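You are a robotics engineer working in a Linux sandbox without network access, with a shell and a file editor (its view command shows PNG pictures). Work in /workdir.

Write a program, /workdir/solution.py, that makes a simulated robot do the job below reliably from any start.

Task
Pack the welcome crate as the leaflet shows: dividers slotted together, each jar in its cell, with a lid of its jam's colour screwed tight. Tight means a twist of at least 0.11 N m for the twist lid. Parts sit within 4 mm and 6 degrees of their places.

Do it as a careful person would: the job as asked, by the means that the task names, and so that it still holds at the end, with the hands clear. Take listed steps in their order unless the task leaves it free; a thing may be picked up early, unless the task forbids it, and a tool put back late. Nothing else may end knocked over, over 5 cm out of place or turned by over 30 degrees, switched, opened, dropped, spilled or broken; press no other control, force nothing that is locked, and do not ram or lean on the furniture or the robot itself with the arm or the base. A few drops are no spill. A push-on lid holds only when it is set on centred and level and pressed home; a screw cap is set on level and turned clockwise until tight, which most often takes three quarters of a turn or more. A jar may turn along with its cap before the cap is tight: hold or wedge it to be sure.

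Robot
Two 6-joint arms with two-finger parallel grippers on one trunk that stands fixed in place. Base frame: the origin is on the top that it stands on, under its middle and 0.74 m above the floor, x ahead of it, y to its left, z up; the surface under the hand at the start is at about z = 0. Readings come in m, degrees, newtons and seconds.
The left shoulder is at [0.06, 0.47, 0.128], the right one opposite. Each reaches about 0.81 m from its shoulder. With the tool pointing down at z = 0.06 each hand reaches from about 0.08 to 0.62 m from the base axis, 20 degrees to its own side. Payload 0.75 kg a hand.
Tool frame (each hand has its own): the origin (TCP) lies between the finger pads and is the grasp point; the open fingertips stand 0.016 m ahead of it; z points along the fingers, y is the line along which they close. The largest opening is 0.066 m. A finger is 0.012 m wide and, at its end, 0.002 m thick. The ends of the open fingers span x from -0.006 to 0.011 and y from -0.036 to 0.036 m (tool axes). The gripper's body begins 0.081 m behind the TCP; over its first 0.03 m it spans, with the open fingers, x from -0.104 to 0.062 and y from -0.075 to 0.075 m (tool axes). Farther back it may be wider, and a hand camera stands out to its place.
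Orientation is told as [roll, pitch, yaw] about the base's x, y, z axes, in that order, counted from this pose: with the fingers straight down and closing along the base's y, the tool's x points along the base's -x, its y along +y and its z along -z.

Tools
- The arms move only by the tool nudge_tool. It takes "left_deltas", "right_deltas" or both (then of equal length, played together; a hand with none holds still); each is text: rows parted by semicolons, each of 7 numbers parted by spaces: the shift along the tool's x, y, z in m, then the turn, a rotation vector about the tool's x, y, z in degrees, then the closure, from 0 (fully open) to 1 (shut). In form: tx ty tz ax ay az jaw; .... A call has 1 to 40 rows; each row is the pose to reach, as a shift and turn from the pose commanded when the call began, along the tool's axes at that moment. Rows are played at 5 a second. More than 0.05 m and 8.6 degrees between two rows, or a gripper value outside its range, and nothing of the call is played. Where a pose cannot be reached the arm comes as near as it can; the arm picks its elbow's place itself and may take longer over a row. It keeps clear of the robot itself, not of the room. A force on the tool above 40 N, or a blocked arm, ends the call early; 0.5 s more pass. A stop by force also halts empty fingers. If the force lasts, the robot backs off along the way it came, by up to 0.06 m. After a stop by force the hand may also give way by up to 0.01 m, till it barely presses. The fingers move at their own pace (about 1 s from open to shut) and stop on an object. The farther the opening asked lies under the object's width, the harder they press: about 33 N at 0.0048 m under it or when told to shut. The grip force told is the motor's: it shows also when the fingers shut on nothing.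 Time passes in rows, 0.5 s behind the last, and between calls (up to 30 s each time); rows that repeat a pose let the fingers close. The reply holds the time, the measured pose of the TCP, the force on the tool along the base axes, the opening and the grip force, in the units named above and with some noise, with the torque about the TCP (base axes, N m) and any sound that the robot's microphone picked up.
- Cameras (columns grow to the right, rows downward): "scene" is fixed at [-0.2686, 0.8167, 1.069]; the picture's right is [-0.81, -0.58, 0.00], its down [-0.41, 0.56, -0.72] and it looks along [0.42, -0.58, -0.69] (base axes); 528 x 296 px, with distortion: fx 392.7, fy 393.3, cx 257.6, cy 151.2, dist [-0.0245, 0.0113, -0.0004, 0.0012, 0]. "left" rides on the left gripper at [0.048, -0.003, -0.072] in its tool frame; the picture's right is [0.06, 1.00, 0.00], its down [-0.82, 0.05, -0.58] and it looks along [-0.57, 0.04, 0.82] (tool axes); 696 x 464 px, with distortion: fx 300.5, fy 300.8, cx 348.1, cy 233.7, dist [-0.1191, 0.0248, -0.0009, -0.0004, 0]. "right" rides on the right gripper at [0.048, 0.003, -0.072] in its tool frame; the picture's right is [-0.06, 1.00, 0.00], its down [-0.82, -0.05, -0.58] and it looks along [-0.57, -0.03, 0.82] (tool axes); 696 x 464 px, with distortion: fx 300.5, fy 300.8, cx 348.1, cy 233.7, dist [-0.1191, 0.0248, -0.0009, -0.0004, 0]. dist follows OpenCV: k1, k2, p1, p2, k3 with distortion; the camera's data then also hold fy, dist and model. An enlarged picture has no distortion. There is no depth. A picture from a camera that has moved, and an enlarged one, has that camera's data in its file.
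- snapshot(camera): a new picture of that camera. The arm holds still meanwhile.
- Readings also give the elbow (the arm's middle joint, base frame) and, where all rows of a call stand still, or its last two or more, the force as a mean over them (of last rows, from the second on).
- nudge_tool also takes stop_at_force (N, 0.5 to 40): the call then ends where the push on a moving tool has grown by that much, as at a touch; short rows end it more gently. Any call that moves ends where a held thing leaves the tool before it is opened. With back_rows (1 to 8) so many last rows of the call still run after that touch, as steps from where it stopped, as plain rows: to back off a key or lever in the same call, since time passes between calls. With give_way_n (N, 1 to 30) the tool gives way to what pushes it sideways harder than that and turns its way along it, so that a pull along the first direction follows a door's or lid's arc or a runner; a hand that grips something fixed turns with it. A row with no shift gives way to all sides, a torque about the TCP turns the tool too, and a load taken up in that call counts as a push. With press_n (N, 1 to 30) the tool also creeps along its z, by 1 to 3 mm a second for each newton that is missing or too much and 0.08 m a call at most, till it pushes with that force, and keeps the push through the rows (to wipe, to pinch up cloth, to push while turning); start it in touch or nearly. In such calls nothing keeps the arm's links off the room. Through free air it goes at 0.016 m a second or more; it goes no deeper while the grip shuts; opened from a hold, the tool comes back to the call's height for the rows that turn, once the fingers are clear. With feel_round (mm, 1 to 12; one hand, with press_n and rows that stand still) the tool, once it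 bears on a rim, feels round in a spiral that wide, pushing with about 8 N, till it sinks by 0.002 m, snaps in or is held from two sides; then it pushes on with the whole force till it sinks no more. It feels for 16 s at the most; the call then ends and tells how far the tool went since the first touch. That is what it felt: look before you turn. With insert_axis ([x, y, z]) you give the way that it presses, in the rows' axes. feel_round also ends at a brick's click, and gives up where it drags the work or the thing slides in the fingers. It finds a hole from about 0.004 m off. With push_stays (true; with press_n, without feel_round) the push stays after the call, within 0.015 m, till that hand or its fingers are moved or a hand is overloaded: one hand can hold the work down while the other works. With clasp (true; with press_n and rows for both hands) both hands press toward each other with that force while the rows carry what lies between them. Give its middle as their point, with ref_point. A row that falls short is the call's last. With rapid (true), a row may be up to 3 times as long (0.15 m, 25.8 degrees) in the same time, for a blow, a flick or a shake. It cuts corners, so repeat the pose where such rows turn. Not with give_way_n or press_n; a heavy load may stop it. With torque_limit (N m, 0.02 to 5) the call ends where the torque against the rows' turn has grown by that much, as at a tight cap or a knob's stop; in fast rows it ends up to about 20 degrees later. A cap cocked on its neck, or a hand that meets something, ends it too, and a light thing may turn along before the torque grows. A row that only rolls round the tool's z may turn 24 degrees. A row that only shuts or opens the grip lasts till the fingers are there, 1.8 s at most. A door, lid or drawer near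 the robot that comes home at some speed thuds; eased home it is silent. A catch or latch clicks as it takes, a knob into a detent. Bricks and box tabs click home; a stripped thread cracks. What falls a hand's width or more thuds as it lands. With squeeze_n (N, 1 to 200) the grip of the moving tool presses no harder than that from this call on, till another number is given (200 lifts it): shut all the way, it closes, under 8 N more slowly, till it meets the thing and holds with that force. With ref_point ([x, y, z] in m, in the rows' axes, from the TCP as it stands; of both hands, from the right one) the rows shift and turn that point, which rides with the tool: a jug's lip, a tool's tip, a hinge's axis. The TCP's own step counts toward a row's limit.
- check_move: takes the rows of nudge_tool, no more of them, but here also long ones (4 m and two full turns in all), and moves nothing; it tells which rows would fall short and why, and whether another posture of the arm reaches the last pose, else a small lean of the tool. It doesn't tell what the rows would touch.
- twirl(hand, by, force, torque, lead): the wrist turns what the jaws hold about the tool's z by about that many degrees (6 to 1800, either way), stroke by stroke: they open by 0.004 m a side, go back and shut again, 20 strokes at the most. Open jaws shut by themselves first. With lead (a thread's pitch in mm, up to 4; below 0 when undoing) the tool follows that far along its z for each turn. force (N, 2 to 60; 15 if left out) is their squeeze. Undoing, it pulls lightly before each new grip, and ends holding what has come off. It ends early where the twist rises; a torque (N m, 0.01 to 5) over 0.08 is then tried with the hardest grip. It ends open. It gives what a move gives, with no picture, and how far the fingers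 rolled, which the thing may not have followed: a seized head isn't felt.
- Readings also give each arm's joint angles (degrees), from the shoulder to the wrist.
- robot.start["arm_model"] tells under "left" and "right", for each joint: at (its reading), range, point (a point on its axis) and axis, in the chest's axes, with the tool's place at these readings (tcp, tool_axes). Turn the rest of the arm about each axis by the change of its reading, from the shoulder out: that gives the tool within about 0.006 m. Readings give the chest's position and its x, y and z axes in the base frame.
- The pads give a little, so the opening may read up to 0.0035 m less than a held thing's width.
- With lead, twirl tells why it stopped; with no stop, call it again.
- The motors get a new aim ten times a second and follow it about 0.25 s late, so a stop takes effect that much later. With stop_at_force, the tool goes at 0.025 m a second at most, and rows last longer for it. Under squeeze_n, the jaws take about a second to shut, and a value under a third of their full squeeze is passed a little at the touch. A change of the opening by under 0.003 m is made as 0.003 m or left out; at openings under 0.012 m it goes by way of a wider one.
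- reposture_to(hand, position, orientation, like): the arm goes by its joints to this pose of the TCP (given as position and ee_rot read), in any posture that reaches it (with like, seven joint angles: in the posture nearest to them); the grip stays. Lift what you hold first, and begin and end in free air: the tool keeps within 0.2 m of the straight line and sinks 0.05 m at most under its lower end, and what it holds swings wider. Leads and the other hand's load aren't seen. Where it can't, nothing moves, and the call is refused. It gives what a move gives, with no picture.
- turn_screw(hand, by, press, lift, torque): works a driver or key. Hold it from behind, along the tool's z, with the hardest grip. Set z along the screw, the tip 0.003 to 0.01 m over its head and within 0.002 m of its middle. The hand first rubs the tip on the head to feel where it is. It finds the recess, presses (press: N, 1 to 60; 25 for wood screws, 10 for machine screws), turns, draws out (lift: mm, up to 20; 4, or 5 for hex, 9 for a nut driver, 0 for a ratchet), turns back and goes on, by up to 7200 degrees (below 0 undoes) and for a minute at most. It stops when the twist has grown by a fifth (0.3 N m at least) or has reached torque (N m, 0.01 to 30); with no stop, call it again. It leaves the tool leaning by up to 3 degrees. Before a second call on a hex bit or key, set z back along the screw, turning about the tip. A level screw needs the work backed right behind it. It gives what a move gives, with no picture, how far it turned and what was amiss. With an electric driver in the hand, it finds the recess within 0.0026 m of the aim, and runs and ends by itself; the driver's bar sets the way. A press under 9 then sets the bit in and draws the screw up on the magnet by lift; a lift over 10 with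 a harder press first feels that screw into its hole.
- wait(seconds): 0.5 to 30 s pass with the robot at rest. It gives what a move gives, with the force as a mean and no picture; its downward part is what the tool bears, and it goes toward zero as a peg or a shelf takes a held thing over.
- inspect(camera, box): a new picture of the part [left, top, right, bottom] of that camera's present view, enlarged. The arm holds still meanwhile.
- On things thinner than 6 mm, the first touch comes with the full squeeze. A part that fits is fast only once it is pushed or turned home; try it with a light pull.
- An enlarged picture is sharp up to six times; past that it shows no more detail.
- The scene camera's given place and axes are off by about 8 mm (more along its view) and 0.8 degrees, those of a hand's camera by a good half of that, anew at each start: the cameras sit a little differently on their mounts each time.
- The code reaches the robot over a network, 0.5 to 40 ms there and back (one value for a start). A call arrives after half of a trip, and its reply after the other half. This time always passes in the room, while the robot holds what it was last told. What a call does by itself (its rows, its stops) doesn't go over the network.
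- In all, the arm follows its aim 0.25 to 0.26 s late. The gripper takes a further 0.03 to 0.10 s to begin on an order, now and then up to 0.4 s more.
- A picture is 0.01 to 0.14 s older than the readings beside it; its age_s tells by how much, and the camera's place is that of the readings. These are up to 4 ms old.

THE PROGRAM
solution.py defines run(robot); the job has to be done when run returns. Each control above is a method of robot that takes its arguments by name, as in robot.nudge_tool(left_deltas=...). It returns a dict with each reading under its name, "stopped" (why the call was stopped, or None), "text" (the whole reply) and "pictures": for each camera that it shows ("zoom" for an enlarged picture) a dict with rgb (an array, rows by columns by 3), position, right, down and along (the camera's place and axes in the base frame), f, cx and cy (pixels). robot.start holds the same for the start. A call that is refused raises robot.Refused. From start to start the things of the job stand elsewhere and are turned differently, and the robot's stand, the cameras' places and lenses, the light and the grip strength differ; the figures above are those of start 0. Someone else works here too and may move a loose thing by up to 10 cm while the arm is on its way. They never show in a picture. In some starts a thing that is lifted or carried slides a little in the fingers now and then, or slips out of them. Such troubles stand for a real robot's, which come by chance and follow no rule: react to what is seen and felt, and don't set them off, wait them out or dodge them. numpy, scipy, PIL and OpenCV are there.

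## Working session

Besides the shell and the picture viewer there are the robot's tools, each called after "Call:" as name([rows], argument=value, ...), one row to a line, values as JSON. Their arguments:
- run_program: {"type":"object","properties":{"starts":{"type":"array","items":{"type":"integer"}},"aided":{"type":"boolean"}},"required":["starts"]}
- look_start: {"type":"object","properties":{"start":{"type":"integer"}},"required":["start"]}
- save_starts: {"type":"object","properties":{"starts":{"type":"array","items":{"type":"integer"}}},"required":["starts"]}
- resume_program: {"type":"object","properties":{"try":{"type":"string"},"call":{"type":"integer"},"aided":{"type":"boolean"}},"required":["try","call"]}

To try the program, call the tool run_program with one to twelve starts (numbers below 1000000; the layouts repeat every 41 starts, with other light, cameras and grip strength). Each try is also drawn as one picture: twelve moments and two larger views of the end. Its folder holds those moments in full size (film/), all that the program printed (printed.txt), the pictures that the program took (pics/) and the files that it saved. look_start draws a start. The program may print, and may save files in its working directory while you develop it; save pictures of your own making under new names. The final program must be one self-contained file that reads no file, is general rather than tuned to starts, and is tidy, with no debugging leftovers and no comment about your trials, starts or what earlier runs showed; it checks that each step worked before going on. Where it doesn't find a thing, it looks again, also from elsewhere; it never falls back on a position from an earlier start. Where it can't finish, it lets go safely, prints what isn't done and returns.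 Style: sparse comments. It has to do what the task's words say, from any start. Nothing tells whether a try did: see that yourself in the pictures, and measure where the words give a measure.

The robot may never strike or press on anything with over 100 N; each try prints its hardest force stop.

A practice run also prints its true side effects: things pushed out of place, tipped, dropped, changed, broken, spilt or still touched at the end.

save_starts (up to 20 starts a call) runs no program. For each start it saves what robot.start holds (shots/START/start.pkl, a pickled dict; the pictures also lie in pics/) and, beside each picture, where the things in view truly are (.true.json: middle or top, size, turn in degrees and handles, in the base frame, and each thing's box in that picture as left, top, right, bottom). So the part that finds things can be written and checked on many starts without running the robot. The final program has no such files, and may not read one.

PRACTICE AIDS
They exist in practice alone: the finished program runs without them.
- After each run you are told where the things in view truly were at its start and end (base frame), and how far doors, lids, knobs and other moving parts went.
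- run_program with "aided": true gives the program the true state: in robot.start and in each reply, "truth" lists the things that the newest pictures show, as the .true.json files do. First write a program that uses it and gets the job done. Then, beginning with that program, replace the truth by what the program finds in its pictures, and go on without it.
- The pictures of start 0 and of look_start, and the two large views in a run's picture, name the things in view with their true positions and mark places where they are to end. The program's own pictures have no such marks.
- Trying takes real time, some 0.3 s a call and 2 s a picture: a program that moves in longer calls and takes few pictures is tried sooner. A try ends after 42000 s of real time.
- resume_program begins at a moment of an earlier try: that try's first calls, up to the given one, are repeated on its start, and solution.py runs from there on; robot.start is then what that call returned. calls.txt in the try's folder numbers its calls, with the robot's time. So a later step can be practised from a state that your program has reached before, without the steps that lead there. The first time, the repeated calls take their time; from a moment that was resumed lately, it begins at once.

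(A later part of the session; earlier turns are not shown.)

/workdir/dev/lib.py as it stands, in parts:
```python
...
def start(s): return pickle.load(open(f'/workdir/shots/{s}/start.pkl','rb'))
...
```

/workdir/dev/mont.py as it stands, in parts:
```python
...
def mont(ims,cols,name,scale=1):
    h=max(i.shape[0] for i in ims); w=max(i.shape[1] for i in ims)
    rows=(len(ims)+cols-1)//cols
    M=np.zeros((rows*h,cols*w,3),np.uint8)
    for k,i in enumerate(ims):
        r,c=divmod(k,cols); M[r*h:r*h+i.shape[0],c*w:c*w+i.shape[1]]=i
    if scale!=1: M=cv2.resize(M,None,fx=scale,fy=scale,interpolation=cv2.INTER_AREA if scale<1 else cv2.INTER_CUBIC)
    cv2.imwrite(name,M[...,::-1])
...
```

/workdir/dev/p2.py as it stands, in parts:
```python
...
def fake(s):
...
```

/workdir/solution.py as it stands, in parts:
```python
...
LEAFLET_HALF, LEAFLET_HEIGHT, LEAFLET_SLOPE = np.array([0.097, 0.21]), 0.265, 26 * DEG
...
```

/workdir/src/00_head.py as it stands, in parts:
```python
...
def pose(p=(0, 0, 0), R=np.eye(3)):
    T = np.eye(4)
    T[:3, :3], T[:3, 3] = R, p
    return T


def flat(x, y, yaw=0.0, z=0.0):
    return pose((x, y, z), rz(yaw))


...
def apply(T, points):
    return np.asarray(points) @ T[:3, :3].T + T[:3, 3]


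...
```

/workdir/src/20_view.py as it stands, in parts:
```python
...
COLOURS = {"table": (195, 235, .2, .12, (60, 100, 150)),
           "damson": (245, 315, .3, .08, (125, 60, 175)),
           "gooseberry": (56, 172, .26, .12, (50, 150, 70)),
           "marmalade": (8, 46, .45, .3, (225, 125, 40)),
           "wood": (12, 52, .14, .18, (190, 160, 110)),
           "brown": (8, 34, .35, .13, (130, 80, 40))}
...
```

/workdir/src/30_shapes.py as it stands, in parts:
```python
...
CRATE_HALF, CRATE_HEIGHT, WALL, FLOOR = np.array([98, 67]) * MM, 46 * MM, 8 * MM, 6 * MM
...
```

```bash
cd /workdir && cat dev/trace.py dev/p2.py dev/build.py dev/lib.py dev/truth.py dev/v1.py; cat dev/x0.py dev/x1.py dev/e11.py dev/e12.py dev/e13.py
```

```text
import pickle, time, traceback
_inner = run
class _Traced:
    def __init__(s, robot):
        s._r = robot; s.Refused = robot.Refused; s.start = robot.start; s.log = [('start', {}, s._strip(robot.start))]
    def _strip(s, r):
        r = dict(r); r['pictures'] = {c: {k: v for k, v in p.items() if k != 'rgb'} for c, p in r.get('pictures', {}).items()}
        return r
    def __getattr__(s, name):
        def f(**k):
            try: r = getattr(s._r, name)(**k)
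            except s.Refused as e:
                s.log.append((name, k, {'refused': str(e)})); raise
            s.log.append((name, k, s._strip(r))); return r
        return f
_T = None; _F = None
def note(*a):
    np.set_printoptions(precision=2, suppress=True, linewidth=200)
    print('[%d]' % (len(_T.log) - 1), *a, file=_F, flush=True)
def truth(name=''):
    for _, _, r in _T.log[::-1]:
        if r.get('truth') is not None: return [t for t in r['truth'] if name in t['name']]
    return []
import io, base64, zlib
class _P(pickle.Pickler):
    def persistent_id(s, o):
        if isinstance(o, Link): return 'link'
        if isinstance(o, type) and globals().get(o.__name__) is o: return o.__name__
def checkpoint(w):
    f = io.BytesIO(); _P(f, 2).dump(w); open('ck%d.ck' % (len(_T.log) - 1), 'wb').write(zlib.compress(f.getvalue()))
def restore(robot):
    link = Link(robot); u = pickle.Unpickler(io.BytesIO(zlib.decompress(base64.b64decode(_CK))))
    u.persistent_load = lambda k: link if k == 'link' else globals()[k]
    return u.load()
def run(robot):
    global _T, _F
    _T = _Traced(robot); _F = open('notes.txt', 'w')
    try: _inner(_T)
    except Exception:
        note(traceback.format_exc()); raise
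    finally:
        pickle.dump(_T.log, open('log.pkl', 'wb')); _F.close()
from lib import *
import time
os.chdir('/workdir')
from truth import truth
def note(*a): pass
import lib; lib.note=note
class R:
    def __init__(s,st): s.start=st
def fake(s):
    w=Planner(R(start(s))); T=truth(s); w.allowed=lambda *a:True
    k=0
    for t in T:
        P=flat(*t['centre'][:2],t['yaw']*DEG)
        if 'crate' in t['name']: w.world.things.append(Thing(w.contents,P))
        elif 'jar' in t['name']: w.world.things.append(Thing(Jar([j for j in JAMS if j in t['name']][0]),P))
        elif 'lid' in t['name']: w.world.things.append(Thing(Lid(JAMS[k%3]),P)); k+=1
        elif 'long' in t['name']:
            S=np.mean([u['centre'][:2] for u in T if 'short' in u['name']],0); d=unit(np.subtract(t['centre'][:2],S)); w.world.things.append(Thing(w.stock,flat(*(t['centre'][:2]-d*.04),np.arctan2(d[1],d[0])-np.pi/2)))
        elif 'leaflet' in t['name']: w.room.leaflet=flat(*t['centre'][:2],wrap(t['yaw']*DEG+np.pi/2,np.pi)) if t['size'][0]>.3 else flat(*t['centre'][:2],wrap(t['yaw']*DEG,np.pi))
    w.room.bare[:]=(GRID[...,0]>0.05)&(np.abs(GRID[...,1])<.6)&(GRID[...,0]<.72)
    if w.room.leaflet is None: w.room.leaflet=flat(.66,.05)
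    return w,T
if __name__=='__main__':
  for s in (map(int,sys.argv[1:]) if sys.argv[1:] else range(40)):
    t0=time.time(); w,T=fake(s); c=w.crate
    two=np.array([c.pose,c.pose@flat(0,0,np.pi)]); k=w.staging_costs(two); c.pose=two[k.argmin()]
    p=w.plan_drag(); o=f'{s} stay {k.min():.0f}'
    if p: o+=f' drag {p[0].arm.name} l{p[0].lean} {np.round((p[1][:2,3]-c.place[:2])*100)} {wrap(yaw_of(p[1])-yaw_of(c.pose))/DEG:.0f}° -> {w.staging_costs(p[1][None])[0]:.0f} at {p[1][:2,3].round(2)}'; c.pose=p[1]
    o+=' div'
    for slot,(L,P) in zip((1,0,-1),DIVIDER_PLACES):
        g=[g for g in w.divider_grasps(slot) if w.placements(g,Divider(L),c.pose@P,[c],.065)]
        o+=f' {g[0].arm.name[0]}{g[0].lean}/{g[0].local[0,3]*1e3:.0f}' if g else ' NONE'
    for kind in('jar','lid'):
        o+=' '+kind
        for jam in JAMS:
            pc=w.pairing_costs(c.pose[None],kind,jam)
            for t,cell in min(pc,key=lambda k:pc[k][0]):
                if t is None: o+=' ?'; continue
                try: g,r=w.plan_round(t,cell); o+=f' {g.arm.name[0]}{g.lean or ""}{"R"*int(r)}'
                except Trouble: o+=f' NONE{t.place[:2].round(2)}'
                w.world.retire(t); getattr(w.contents,kind+'s').append(cell)
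    print(o,'%.0fs'%(time.time()-t0),flush=True)
import sys,glob,base64
def text(): return ''.join(open(f).read() for f in sorted(glob.glob('/workdir/src/*.py')))
if __name__=='__main__':
    t=text()
    if len(sys.argv)==1: t=''.join(l for l in t.splitlines(True) if not l.rstrip().endswith('#D'))
    open('/workdir/solution.py','w').write(t+''.join('\n\n'+(open('/workdir/dev/'+f).read() if f.endswith('.py') else '_CK=%r\n'%base64.b64encode(open(f,'rb').read())) for f in sys.argv[1:]))
import sys,glob,pickle,json
sys.path.insert(0,'/workdir/dev')
for _f in sorted(glob.glob('/workdir/src/*.py')): exec(compile(open(_f).read(),_f,'exec'))
from mont import mont
np.set_printoptions(precision=2,suppress=True,linewidth=170)
class FakeLink:
    def __init__(s,start): s.start=s.last=start
def start(s): return pickle.load(open(f'/workdir/shots/{s}/start.pkl','rb'))
import os
def load(run):
    run=run if os.path.isdir(run) else '/workdir/runs/'+run
    log=pickle.load(open(run+'/log.pkl','rb')); files=sorted(glob.glob(run+'/pics/*.png'),key=lambda f:(int(os.path.basename(f).split('_')[0]),f))
    for c,p in log[0][2]['pictures'].items(): p['rgb']=cv2.imread(run+f'/pics/000_{c}.png')[...,::-1].copy()
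    rest=[f for f in files if not os.path.basename(f).startswith('000_')]; k=0
    for n,a,r in log[1:]:
        for c,p in r.get('pictures',{}).items():
            p['file']=rest[k]; k+=1
    return log
def pic(p):
    if 'rgb' not in p: p=dict(p,rgb=cv2.imread(p['file'])[...,::-1].copy())
    return p
def shots(log):
    """yields (index, camera, picture, readings, truth)"""
    last=log[0][2]
    for i,(n,a,r) in enumerate(log):
        if 'left_position' in r: last=r
        if i and r.get('pictures'): yield i,a.get('camera'),list(r['pictures'].values())[0],last,r.get('truth')
def overlay(im,v,s,col=(255,0,0)):
    P=s.shape.outline(apply(inverse(s.pose),v.eye))[0]
    for q in v.pixels(apply(s.pose,P)): cv2.circle(im,tuple(np.round(q).astype(int)),0,col,-1)
    return im
import zlib,io
def restore(ck,link):
    u=pickle.Unpickler(io.BytesIO(zlib.decompress(open(ck,'rb').read()))); u.persistent_load=lambda k: link if k=='link' else globals()[k]
    return u.load()
def crop(im,c,r,k):
    c=np.round(c).astype(int); p=cv2.copyMakeBorder(im,r,r,r,r,0)[max(c[1],0):c[1]+2*r,max(c[0],0):c[0]+2*r]
    return cv2.resize(p,None,fx=k,fy=k,interpolation=cv2.INTER_CUBIC)
def zoomed(v,centre,r,k,sets):
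    c=np.round(v.pixels(centre)).astype(int); im=crop(v.rgb,c,r,k)
    for P,col in sets:
        if P.shape[1]==3: P=v.pixels(P)
        for q in (P-c+r+.5)*k-.5: cv2.circle(im,tuple(np.round(q).astype(int)),1,col,-1)
    return im
import json,pickle,numpy as np
def truth(s):
    T=[]
    for c in ['scene','left','right']:
        for t in json.load(open(f'shots/{s}/pics/000_{c}.true.json'))['things']:
            if not any(u['name']==t['name'] and np.allclose(u['centre'],t['centre']) for u in T): T.append(t)
    return T
if __name__=='__main__':
    for s in range(40):
        T=truth(s); d=pickle.load(open(f'shots/{s}/start.pkl','rb'))
        print(s,len(T),'L',d['left_position'],'R',d['right_position'],'sh',d['arm_model']['left']['point'][0],d['arm_model']['right']['point'][0],d['chest position'],np.round(d['pictures']['scene']['position'],2))
        for t in T:
            if 'crate' in t['name'] or 'long' in t['name']: print('    ',t['name'],t['centre'],t['size'],t['yaw'],end='')
        print()
        print('     jars',[(t['name'].split()[1][:3],*t['centre'][:2]) for t in T if 'jar' in t['name']])
        print('     lids',[tuple(t['centre'][:2]) for t in T if 'lid' in t['name']])
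        print('     other',set((t['name'],tuple(t['size'])) for t in T)-set((t['name'],tuple(t['size'])) for t in truth(0)))
from lib import *
run=sys.argv[1]; a,b=int(sys.argv[2]),int(sys.argv[3])
S=list(shots(load(run)))
ims=[]
for i,c,p,last,tr in S[a:b]:
    im=pic(p)['rgb'].copy(); cv2.putText(im,f'{i} {c}',(5,25),0,.9,(255,0,0),2); ims.append(im)
mont(ims,3,'/workdir/view/m.png',float(sys.argv[4]) if len(sys.argv)>4 else 1); print(len(S))
GRIP=np.array([.002,0,.012]); CLOSE=np.array([8*MM,8*MM,1*MM,.2*DEG,.2*DEG,4*DEG])
def grasp_pose(point,yaw,lean=0):
    R=hand_down(yaw,lean); return pose(point-R@GRIP,R)
def st(a,tag=''): note(tag,'hand',a.hand[:3,3]*1e3,'w %.1f'%(a.width*1e3),'gf',a.value('grip_force'),'F',np.array(a.value('force')),'T',np.array(a.value('ft_torque')),a.link.last.get('stopped'),a.link.last.get('sound'))
def locate(w,a,t):
    v=w.picture(a); best=None
    score=0
    s=Sighting(v,t.shape,t.pose,CLOSE,9*MM,clear=v.clear)
    if s.agrees<.7:
        F=[s for s in sight(v,t.shape) if apart(s.pose,t.pose)<.13]
        note('lost',score,s.agrees,len(F))
        if not F: return t.pose
        s=Sighting(v,t.shape,flat(*F[0].pose[:2,3],yaw_of(F[0].pose)),CLOSE,4*MM,clear=v.clear)
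    m=t.miss(s.pose); note('locate',t.kind,'%.2f %.2f %.2f'%(score,s.agrees,s.seen),m[:3]*1e3,m[3:]/DEG,'doubt',s.doubt[[0,1,5]]*[1e3,1e3,57])
    if norm(m[:2])>.003 or abs(m[5])>1.5*DEG:
        old=Thing(t.shape,t.pose); old.sightings,t.sightings=t.sightings,[]; w.world.former.append(old); t.pose=flat(*s.pose[:2,3],yaw_of(t.pose)-m[5])
    t.sightings.append(s); w.world.adjust(1)
    T=v.arm.camera_at(v.q)@s.relative
    return flat(*T[:2,3],yaw_of(t.pose)-t.miss(T)[5])
def choose(w,cands,opening,ignore):
    P=hand_points(opening); best=None
    for a,T,extra in cands:
        m=min(a.margin(T),a.margin(raised(T,.06)))
        if m<DEG: continue
        g=w.gap([T,raised(T,.03)],P,ignore); sc=min(g,.012)*1e3+min(m/DEG,30)/10-abs(a.joints_for(T)[5])
        if best is None or sc>best[0]: best=sc,a,T,extra,g
    note('choose',best[1].name,best[0],best[4]); return best[1:4]
def approach(w,a,t,local,up,opening):
    T=t.pose
    a.jaw=1-opening/OPEN
    for k in range(4):
        w.travel(a,raised(T@local,up)); N=locate(w,a,t); d=apart(N,T); T=N
        if d<.004: break
    return T
def descend(a,G):
    a.follow(line(a.hand,raised(G,.025))); a.settle(raised(G,.025),upright=.002); a.follow(line(a.hand,G,.008)); ok=a.settle(G,tries=4); st(a,f'down {ok} {difference(G,a.hand)[:3]*1e3}')

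def rel(name):
    c=truth('crate')[0]; C=flat(*c['centre'][:2],c['yaw']*DEG)
    return [(*np.round(apply(inverse(C),t['centre'])*1e3).tolist(),round(wrap((t['yaw']-c['yaw'])*DEG,np.pi)/DEG),t['tilt']) for t in truth(name) if norm(np.subtract(t['centre'],c['centre']))<.11]
def overview(w,a,crate):
    h=a.heading(crate.place); y=yaw_of(crate.pose)+np.pi/2; y=h+wrap(y-h,np.pi)
    w.travel(a,within_reach(a,pose(crate.place+rz(y)@[-.025,0,.2],hand_down(y)))); return locate(w,a,crate)
def divider(w,slot,target):
    rack=w.world.of('rack')[0]; crate=w.world.of('crate')[0]; a=w.arms[1]; L=rack.shape.holds[slot]
    D=flat(0,slot*RACK_PITCH,0,RACK_FLOOR); C=[]
    for off in([0] if slot==1 else [-.022,.022]):
        for flip in(0,np.pi):
            G=grasp_pose(np.array([off,0,.018]),flip); C.append((a,rack.pose@D@G,G))
    a,T,G=choose(w,C,.026,[rack]); R=approach(w,a,rack,D@G,.085,.026); descend(a,R@D@G)
    a.grip(0); G=inverse(R@D)@a.hand; a.follow(line(a.hand,raised(a.hand,.06),.01)); del rack.shape.holds[slot]
    a.carried=apply(inverse(G),box_edges((-L/2,-.003,0),(L/2,.003,.038),.01)[0])
    a,T,F=choose(w,[(a,crate.pose@target@flat(0,0,f,FLOOR)@G,target@flat(0,0,f)) for f in(0,np.pi)],.01,[crate])
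    K=approach(w,a,crate,F@flat(0,0,0,FLOOR)@G,.075,0)@F
    def at(x,zl,zh): return K@pose((x*MM,0,(zl+zh)/2*MM),ry(np.arcsin((zh-zl)*MM/L)))@G
    if slot==1: seq=[(-4,54,72),(-4,42,60),(2,42,60),(2,42,51),(2,41,41),(2,32,32),(2,24,24),(2,16,16),(2,6,6)]
    else: seq=[(0,54,54),(0,44,44),(0,36,36),(0,28,28),(0,22,22),(0,14,14),(0,6,6)]
    a.follow(line(a.hand,at(*seq[0]))); a.settle(at(*seq[0])); o=[]
    for p in seq[1:]:
        a.follow([at(*p)]); o.append(np.round(K[:3,:3].T@difference(a.hand,at(*p))[:3]*1e3,1).tolist()+[round(a.value('force')[2])])
    w.picture(a); a.grip(.022); a.carried=np.zeros((0,3)); overview(w,a,crate); note('RESULT',o,rel('divider'))
def pick_round(w,t,z,opening,squeeze,arms):
    a,T,_=choose(w,[(a,grasp_pose(t.place+EZ*z,y),0) for a in arms for y in np.arange(0,360,15)*DEG],opening,[t])
    L=inverse(t.pose)@T; R=approach(w,a,t,L,.06,OPEN); a.jaw=1-opening/OPEN; descend(a,R@L); w.picture(a)
    a.grip(0,squeeze_n=squeeze); st(a,'gripped'); G=inverse(R)@a.hand
    a.load=1.8*(t.kind=='jar'); a.follow(line(a.hand,raised(a.hand,.06),.01)); v=w.picture(a); st(a,'lifted'); w.world.retire(t)
    s=Sighting(v,t.shape,a.hand@inverse(G),np.array([4*MM]*3+[5*DEG]*3),4*MM); d=difference(s.pose,a.hand@inverse(G)); note('in hand',s.agrees,s.seen,d[:3]*1e3,d[3:]/DEG,s.doubt*[1e3,1e3,1e3,57,57,57])
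    a.carried=apply(inverse(G),np.r_[ring(.026,0,16)[0],ring(.026,t.shape.high[2],16)[0]])
    return a,G
def jar(w,t,cell):
    crate=w.world.of('crate')[0]; a,G=pick_round(w,t,.061,.060,200,w.arms[:1])
    a,T,L=choose(w,[(a,crate.pose@flat(*cell,y,FLOOR)@G,flat(*cell,y,FLOOR)@G) for y in np.arange(0,360,15)*DEG],.052,[crate])
    K=approach(w,a,crate,L,.07,0); P=K@L; o=[]
    a.follow(line(a.hand,raised(P,.048))); a.settle(raised(P,.048),upright=.002)
    for z in(.036,.026,.014,.004,0):
        a.follow([raised(P,z)]); o.append(np.round(difference(a.hand,raised(P,z))[:3]*1e3,1).tolist()+[round(a.value('force')[2])])
    w.picture(a); a.load=0; a.grip(.056); a.carried=np.zeros((0,3)); a.follow(line(a.hand,raised(P,.04))); a.jaw=0; overview(w,a,crate); note('RESULT',o,rel('jar'))
def tr():
    T=[t for t in truth() if norm(np.subtract(t['centre'][:2],HERE[:2]))<.02 and t['centre'][2]>.03]
    j=[t for t in T if 'jar' in t['name']]; l=[t for t in T if 'lid' in t['name']]
    return ' '.join(f"{t['name'][-3:]}({t['centre'][0]*1e3:.0f},{t['centre'][1]*1e3:.0f},{t['centre'][2]*1e3:.0f}) y{t['yaw']:.0f} t{t['tilt']}" for t in j+l)+(f" rel {wrap((l[0]['yaw']-j[0]['yaw'])*DEG)/DEG:.0f}" if j and l else '')
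def brief(a,tag): note(tag,'roll %.1f'%(a.q[5]/DEG),a.hand[:3,3]*1e3,'F',np.array(a.value('force')),'Tz',a.value('ft_torque')[2],tr(),(a.link.last['stopped'] or '')[:40],a.link.last.get('sound') or '')
def rows(a,angles,**k):
    return a.link.call('nudge_tool',**{a.name+'_deltas':';'.join(f'0 0 0 0 0 {x} 1' for x in angles)},**k)
def lid(w,t,cell,press):
    global HERE
    GRIP[0]=0
    crate=w.world.of('crate')[0]; a,G=pick_round(w,t,.007,.062,200,w.arms[1:])
    J=crate.pose@flat(*cell,0,FLOOR); HERE=J[:3,3]; y=a.heading(J[:3,3])+150*DEG
    P=flat(*J[:2,3],y-yaw_and_swing(G[:3,:3])[0],.066)@G
    Lk=min((shifted(raised(P,.05),P[:3,:3]@[-.018,s*.058,0]) for s in(1,-1)),key=lambda T:-a.margin(T)); w.travel(a,Lk); v=w.picture(a)
    s=Sighting(v,Jar(t.colour),J,np.array([3*MM,3*MM,1*MM,.3*DEG,.3*DEG,1]),4*MM,clear=v.clear); note('jar',s.agrees,s.seen,difference(s.pose,J)[:3]*1e3,s.doubt[:3]*1e3)
    h=Sighting(v,t.shape,a.hand@inverse(G),np.array([2*MM,2*MM,.7*MM]+[2*DEG]*3),3*MM); d=difference(h.pose,a.hand@inverse(G)); note('in hand',h.agrees,h.seen,d[:3]*1e3,d[3:]/DEG,apply(inverse(a.hand),h.pose[:3,3])*1e3)
    P=shifted(P,(s.pose[:3,3]-J[:3,3]-d[:3])*[1,1,0]); a.follow(line(a.hand,raised(P,.013))); a.settle(raised(P,.013),upright=.002)
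    for z in(.008,.004,.0,-.002):
        a.follow([raised(P,z)]); brief(a,f'z {z} {difference(a.hand,P)[:3]*1e3}')
    for stroke in range(3):
        stop=False
        for k in range(7):
            rows(a,[14,28,42,42],press_n=press,torque_limit=.25); brief(a,f'turn {k}')
            if a.link.last['stopped']: stop=True; break
        if stop:
            for k in range(4): rows(a,[2,2],press_n=press); brief(a,'more')
        w.picture(a)
        H=a.hand; a.link.call('nudge_tool',**{a.name+'_deltas':'0 0 -.001 0 0 0 .15;'*4+'0 0 -.02 0 0 0 .15;0 0 -.03 0 0 0 .15'}); a.jaw=.15; a.resync(); brief(a,'open')
        if stop: break
        Q=shifted(P,EZ*(H[2,3]-P[2,3])); a.follow(a.arc(a.hand,raised(Q,.02))); a.settle(raised(Q,.012)); a.follow([Q]); a.settle(Q); a.grip(0); brief(a,'regrip')
    a.carried=np.zeros((0,3)); a.jaw=0; overview(w,a,crate); note(rel('div'),rel('jar'))
def run(robot):
    w=restore(robot); a=w.arms[1]; far=lambda c:max(w.world.of('lid',c),key=lambda t:norm(t.place-a.shoulder))
    lid(w,far('gooseberry'),(0,-.031),10); lid(w,far('marmalade'),(.062,.031),20); w.park(a)
def bear(a,poses,press,**k):
    aims=[]
    for T in poses:
        q=a.joints_for(T); step=np.linalg.solve(a.jacobian(q),[0,0,-.002,0,0,-.02]); aims.append(a.aim_for(q,step,-EZ*press))
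    return a.play(aims,**k)
def rolled(P,deg): return P@pose(R=rz(deg*DEG))
def tz(a,n=3):
    v=[a.value('ft_torque')[2]]
    for _ in range(n-1): a.link.call('wait',seconds=.5); v.append(a.value('ft_torque')[2])
    return np.mean(v)
def brief(a,tag): note(tag,'roll %.1f lag %.2f'%(a.q[5]/DEG,(a.backward(a.aim)[5]-a.q[5])/DEG),np.round(a.hand[:3,3]*1e3,1),'Fz',a.value('force')[2],'Tz',a.value('ft_torque')[2],tr(),(a.link.last['stopped'] or '')[:40],a.link.last.get('sound') or '')
def lid(w,t,cell,mode):
    global HERE
    GRIP[0]=0
    crate=w.world.of('crate')[0]; a,G=pick_round(w,t,.0095,.062,200,w.arms[1:])
    J=crate.pose@flat(*cell,0,FLOOR); HERE=J[:3,3]; y=a.heading(J[:3,3])+162*DEG
    P=flat(*J[:2,3],y-yaw_and_swing(G[:3,:3])[0],.066)@G
    Lk=min((shifted(raised(P,.05),P[:3,:3]@[-.018,s*.058,0]) for s in(1,-1)),key=lambda T:-a.margin(T)); w.travel(a,Lk); v=w.picture(a)
    s=Sighting(v,Jar(t.colour),J,np.array([3*MM,3*MM,1*MM,.3*DEG,.3*DEG,1]),4*MM,clear=v.clear)
    h=Sighting(v,t.shape,a.hand@inverse(G),np.array([2*MM,2*MM,.7*MM]+[2*DEG]*3),3*MM); d=difference(h.pose,a.hand@inverse(G))
    P=shifted(P,(s.pose[:3,3]-J[:3,3]-d[:3])*[1,1,0]); a.follow(line(a.hand,raised(P,.013))); a.settle(raised(P,.013),upright=.002)
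    a.follow([raised(P,z) for z in(.008,.004,0)]); brief(a,'on')
    bear(a,[P,P],5); brief(a,'press')
    for k in range(4): bear(a,[raised(rolled(P,60*k+x),-.0005*k) for x in range(6,61,6)],5); brief(a,'run')
    for x in range(248,321,8):
        bear(a,[raised(rolled(P,x),-.0025)]*2,16 if mode else 5); brief(a,'tight')
    a.grip(.056); H=a.hand; a.follow(line(H,raised(H,.025),.008)); brief(a,'off'); w.picture(a)
    a.jaw=1-.040/OPEN; Q=pose([*P[:2,3],.0755+TIP],hand_down(a.heading(J[:3,3])+60*DEG)); a.follow(a.arc(a.hand,raised(Q,.015))); a.settle(raised(Q,.008),upright=.002); a.follow([raised(Q,.003),Q]); brief(a,'top')
    x=0
    for press in(12,20,28):
        bear(a,[rolled(Q,x)]*2,press); brief(a,f'press {press}')
        for k in range(5): x+=3; bear(a,[rolled(Q,x)]*2,press); brief(a,'  turn')
    a.follow([rolled(Q,x)]); H=a.hand; a.follow(line(H,raised(H,.025),.008)); brief(a,'off')
    a.carried=np.zeros((0,3)); a.jaw=0; overview(w,a,crate); note(rel('div'),rel('jar'))
def run(robot):
    w=restore(robot); a=w.arms[1]; far=lambda c:max(w.world.of('lid',c),key=lambda t:norm(t.place-a.shoulder))
    lid(w,far('gooseberry'),(0,-.031),1); lid(w,far('marmalade'),(.062,.031),0); w.park(a)
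def run(robot):
    w=restore(robot); a=w.arms[0]; crate=w.world.of('crate')[0]
    a,T,L=choose(w,[(a,crate.pose@grasp_pose(np.array([0,s*.063,.028]),y),grasp_pose(np.array([0,s*.063,.028]),y)) for s in(1,-1) for y in(0,np.pi)],.03,[crate])
    K=approach(w,a,crate,L,.08,.03); descend(a,K@L); a.grip(0); st(a,'grip'); L=inverse(K)@a.hand
    N=flat(.30,.085,yaw_of(K)+40*DEG); a.follow([T@L for T in line(K,N,.008)]); e=a.settle(N@L); st(a,f'dragged {e*1e3}'); w.picture(a); note(truth('crate'),yaw_of(N)/DEG)
    a.grip(.03); a.follow(line(a.hand,raised(a.hand,.06))); crate.sightings=[]; crate.pose=N; overview(w,a,crate)
    rng=np.random.default_rng(0)
    for a,c in((w.arms[0],(.3,.3)),(w.arms[1],(.3,-.02)),(w.arms[1],(.25,-.4))):
        o=[]
        for k in range(6):
            G=pose([c[0]+rng.uniform(-.02,.02),c[1]+rng.uniform(-.02,.02),.12],hand_down(a.heading(c)+rng.uniform(-1,1)))
            w.travel(a,raised(G,.03)); a.follow(line(a.hand,G)); e0=difference(G,a.hand)[:3]; n=len(_T.log); e=a.settle(G); o.append(f'{np.round(e0*1e3,1)}>{len(_T.log)-n}>{np.round(e*1e3,1)}')
        note(*o)
    w.park(a)
```

```bash
cd /workdir && (timeout 570 python dev/p2.py $(seq 0 19) > /tmp/p2a.txt 2>&1 &) ; timeout 570 python dev/p2.py $(seq 20 39) > /tmp/p2b.txt 2>&1; sleep 5; cat /tmp/p2a.txt /tmp/p2b.txt
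```

```text
0 stay 26 drag left l0 [-8.  2.] 0° -> 7 at [ 0.23 -0.03] div r0/-2 r0/-24 r0/-24 jar l l l l l-10 l-10 lid r r r l-10R r r 12s
1 stay 20 div r0/-2 r0/-24 r0/-24 jar l l l l l-20 l20 lid l r r r r r 14s
2 stay 31 div r0/-2 r0/-24 r0/-24 jar r r-20 l-10 l-20 l l lid r r r r r rR 13s
3 stay 1047 drag right l0 [-12.   6.] -15° -> 12 at [ 0.32 -0.06] div r0/-2 r0/-24 r0/-24 jar r l l-20 l r l-10 lid r r r r r r 13s
4 stay 1026 drag right l0 [-6. -2.] 0° -> 8 at [ 0.31 -0.04] div r0/-2 r0/-24 r0/-24 jar r r r l l-10 l lid r r r r r r 13s
5 stay 2045 drag left l0 [-5. -5.] -30° -> 24 at [ 0.33 -0.02] div r0/-2 r0/-24 r0/-24 jar l20 l-20 r l l l lid r r r r r r 14s
6 stay 1044 drag left l0 [ 1. -6.] -90° -> 9 at [0.28 0.02] div r0/-2 r0/-24 r0/-24 jar r l l-20 l l l lid r r r r l r 14s
7 stay 35 drag right l0 [-5.  7.] -45° -> 5 at [ 0.27 -0.02] div r0/-2 r0/-24 r0/-24 jar l l l l l-10 l lid r r r r r r 13s
8 stay 25 div r0/-2 r0/-24 r0/-24 jar l l l l l20 l-10 lid l r r l r r20R 14s
9 stay 38 drag right l0 [-1. -5.] 0° -> 9 at [0.32 0.01] div r0/-2 r0/-24 r0/-24 jar l-10 l l l l l lid r l r l-40R r r 14s
10 stay 3023 drag left l0 [ 6. -7.] 0° -> 31 at [0.2  0.13] div r-20/-6 r-20/-35 r-10/-33 jar l l l l l l lid l l l l l l10R 15s
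11 stay 43 drag right l0 [ 3. 11.] 0° -> 6 at [ 0.25 -0.05] div r0/2 r0/24 r0/24 jar l l l-10 l r l lid r r r r r r 12s
12 stay 16 div r0/2 r0/24 r0/24 jar r r lR r10 r r lid r r r r r r 14s
13 stay 50 drag right l0 [ 1. 12.] -45° -> 29 at [ 0.35 -0.05] div r0/2 r0/24 r0/24 jar r l r l-10 l-30 l-10 lid r r r l10R r ? 14s
14 stay 10 div r0/-2 r0/-24 r0/-24 jar l l l l r-10 l-20 lid r r r r r r 13s
15 stay 1044 drag right l0 [-7. -6.] 0° -> 10 at [ 0.29 -0.01] div r0/-2 r0/-24 r0/-24 jar l l l l l20 l-10 lid l r r r r r 13s
16 stay 32 div r0/-2 r0/-24 r0/-24 jar l-10 r10 l l l l lid r r r l10R rR l 14s
17 stay 27 div r0/2 r0/24 r0/24 jar l-10 r l l l-10 l lid rR r r20R r r r 12s
18 stay 47 drag right l0 [-7.  6.] 90° -> 7 at [ 0.26 -0.04] div r0/-2 r0/-24 r0/-24 jar l10 l l-10 l l l lid r r r r r l 13s
19 stay 2072 drag left l0 [-16.  -1.] 0° -> 15 at [0.25 0.01] div r0/-2 r0/-24 r0/-24 jar l l l l l l lid l-10R r r r r r-20R 12s
20 stay 3053 drag left l0 [-11.  -5.] 90° -> 19 at [0.31 0.02] div r0/2 r0/20 r0/-24 jar l l l l l l-10 lid rR r l r l r 14s
21 stay 43 drag left l0 [5. 0.] 0° -> 6 at [ 0.25 -0.05] div r0/2 r0/24 r0/24 jar l l l l-10 l r10 lid r r r r r r 13s
22 stay 1052 drag left l0 [ 7. -3.] 0° -> 8 at [ 0.25 -0.01] div r0/-2 r0/-24 r0/-24 jar l l l l l l-10 lid r r r r r r 13s
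23 stay 30 drag right l0 [-4.  1.] -45° -> 8 at [ 0.32 -0.05] div r0/-2 r0/-24 r0/-24 jar r r r l l10 l lid r r r r r r 13s
24 stay 60 div NONE r-20/35 r20/31 jar l l l l l l lid rR rR l10R l l rR 13s
25 stay 34 drag right l0 [-4. -6.] 0° -> 5 at [ 0.28 -0.01] div r0/-2 r0/-24 r0/-24 jar l-10 l l l l l lid r r r r r l 13s
26 stay 45 drag left l0 [-2. -3.] 0° -> 28 at [0.29 0.02] div r0/-2 r0/-24 r0/-24 jar l l l l l-10 l-10 lid rR rR r r r r 13s
27 stay 2029 drag right l0 [-5.  0.] -60° -> 15 at [ 0.33 -0.03] div r0/-2 r0/-24 r0/-24 jar l-20 r10 l l-10 l l lid r r r r r l 15s
28 stay 21 div r0/-2 r0/-24 r0/-24 jar r r l30 l-10 r20 r10 lid r r r r r r 13s
29 stay 52 drag left l0 [ -6. -10.] 0° -> 16 at [0.25 0.04] div r0/-2 r0/-24 r0/-24 jar l l l l l l lid r r l r NONE[ 0.56 -0.13] r 13s
30 stay 11 div NONE r0/24 r0/24 jar r l-10 r l l-10 l lid r r r r r r 12s
31 stay 26 drag right l0 [-8.  4.] 0° -> 8 at [ 0.26 -0.03] div r0/-2 r0/-24 r0/-24 jar l l l l l20 l10 lid r r r r r r 13s
32 stay 3051 drag left l0 [-5. -4.] 0° -> 2058 at [0.21 0.2 ] div r-20/-54 NONE NONE jar l l l l l l lid rR rR l rR l rR 18s
33 stay 30 drag right l0 [-2. -6.] -30° -> 5 at [ 0.27 -0.  ] div r0/-2 r0/-24 r0/-24 jar l l l l l l-10 lid r r l-10R r l r 15s
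34 stay 31 drag left l0 [-3.  0.] -75° -> 11 at [0.31 0.  ] div r0/46 r0/-24 r0/-24 jar l l l l l l-10 lid r r l r l r 13s
35 stay 1021 drag right l0 [-8.  0.] -60° -> 7 at [ 0.27 -0.02] div r0/-2 r0/-24 r0/-24 jar l l l l l l-10 lid r r r r l r 14s
36 stay 1027 drag right l0 [-5. -1.] -15° -> 16 at [0.29 0.01] div r0/-2 r0/-24 r0/-24 jar r l l l l l-10 lid r r l r NONE[ 0.69 -0.1 ] r 13s
37 stay 4049 drag left l0 [-10.   3.] -45° -> 28 at [ 0.34 -0.03] div r0/2 r0/24 r0/24 jar r l l-10 l20 l-20 l-30 lid r r r r r l-10R 15s
38 stay 52 drag left l0 [ -3. -17.] 60° -> 24 at [ 0.21 -0.02] div r0/-2 r0/20 l0/-20 jar l l l l l-10 l lid l r r20R r r r 14s
39 stay 7 div r0/2 r0/24 r0/24 jar l l ? l-10 r10 r10 lid r r r r r r 13s
```

View /workdir/start0/pics/000_scene.png

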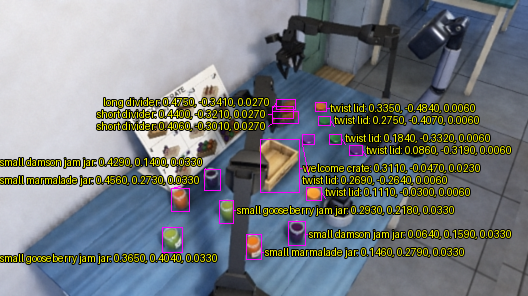

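```bash
cd /workdir && cat dev/mont.py && cat > dev/p3.py <<'EOF'
from p2 import *
def top(w,title='',extra=()):
    S=500; im=np.full((480,720,3),255,np.uint8)
    def px(p): return (int(360-p[1]*S),int(420-p[0]*S))
    for a in w.arms:
        cv2.circle(im,px(a.shoulder),int(.1*S),(150,150,150),1); cv2.circle(im,px(a.shoulder),int(.575*S),(200,200,255),1)
    cv2.circle(im,px((0,0)),int(.05*S),(150,150,150),1)
    def box(T,h,col): cv2.polylines(im,[np.array([px(p) for p in apply(T,[[h[0],h[1],0],[h[0],-h[1],0],[-h[0],-h[1],0],[-h[0],h[1],0]])])],True,col,1)
    for t in w.world.things:
        if t.kind=='crate': box(t.pose,CRATE_HALF,(160,110,0))
        elif t.kind=='rack':
            for s,L in t.shape.holds.items(): box(t.pose@flat(0,s*.04),(L/2,.003),(120,60,0))
        else: cv2.circle(im,px(t.place),int(.025*S),COLOURS[t.colour][4],-1 if t.kind=='jar' else 2)
    if w.room.leaflet is not None: box(w.room.leaflet,LEAFLET_HALF,(0,0,0))
    for T in extra: box(T,CRATE_HALF,(255,0,0))
    cv2.putText(im,title,(5,25),0,.8,(255,0,0),2)
    return im
if __name__=='__main__':
    ims=[]
    for s in map(int,sys.argv[1:]):
        w,T=fake(s); ims+=[top(w,str(s)),cv2.resize(start(s)['pictures']['scene']['rgb'],(720,480))]
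    mont(ims,4,'/workdir/view/m.png',.62)
EOF
python dev/p3.py 24 29 30 32 36 10
```

```text
import pickle,sys,numpy as np,cv2
def mont(ims,cols,name,scale=1):
    h=max(i.shape[0] for i in ims); w=max(i.shape[1] for i in ims)
    rows=(len(ims)+cols-1)//cols
    M=np.zeros((rows*h,cols*w,3),np.uint8)
    for k,i in enumerate(ims):
        r,c=divmod(k,cols); M[r*h:r*h+i.shape[0],c*w:c*w+i.shape[1]]=i
    if scale!=1: M=cv2.resize(M,None,fx=scale,fy=scale,interpolation=cv2.INTER_AREA if scale<1 else cv2.INTER_CUBIC)
    cv2.imwrite(name,M[...,::-1])
if __name__=='__main__':
    cam=sys.argv[1]; a,b=int(sys.argv[2]),int(sys.argv[3])
    ims=[]
    for s in range(a,b):
        d=pickle.load(open(f'shots/{s}/start.pkl','rb'))
        im=d['pictures'][cam]['rgb'].copy()
        cv2.putText(im,str(s),(5,25),0,0.9,(255,0,0),2)
        ims.append(im)
    mont(ims,3,'view/m.png',float(sys.argv[4]) if len(sys.argv)>4 else 1)
```

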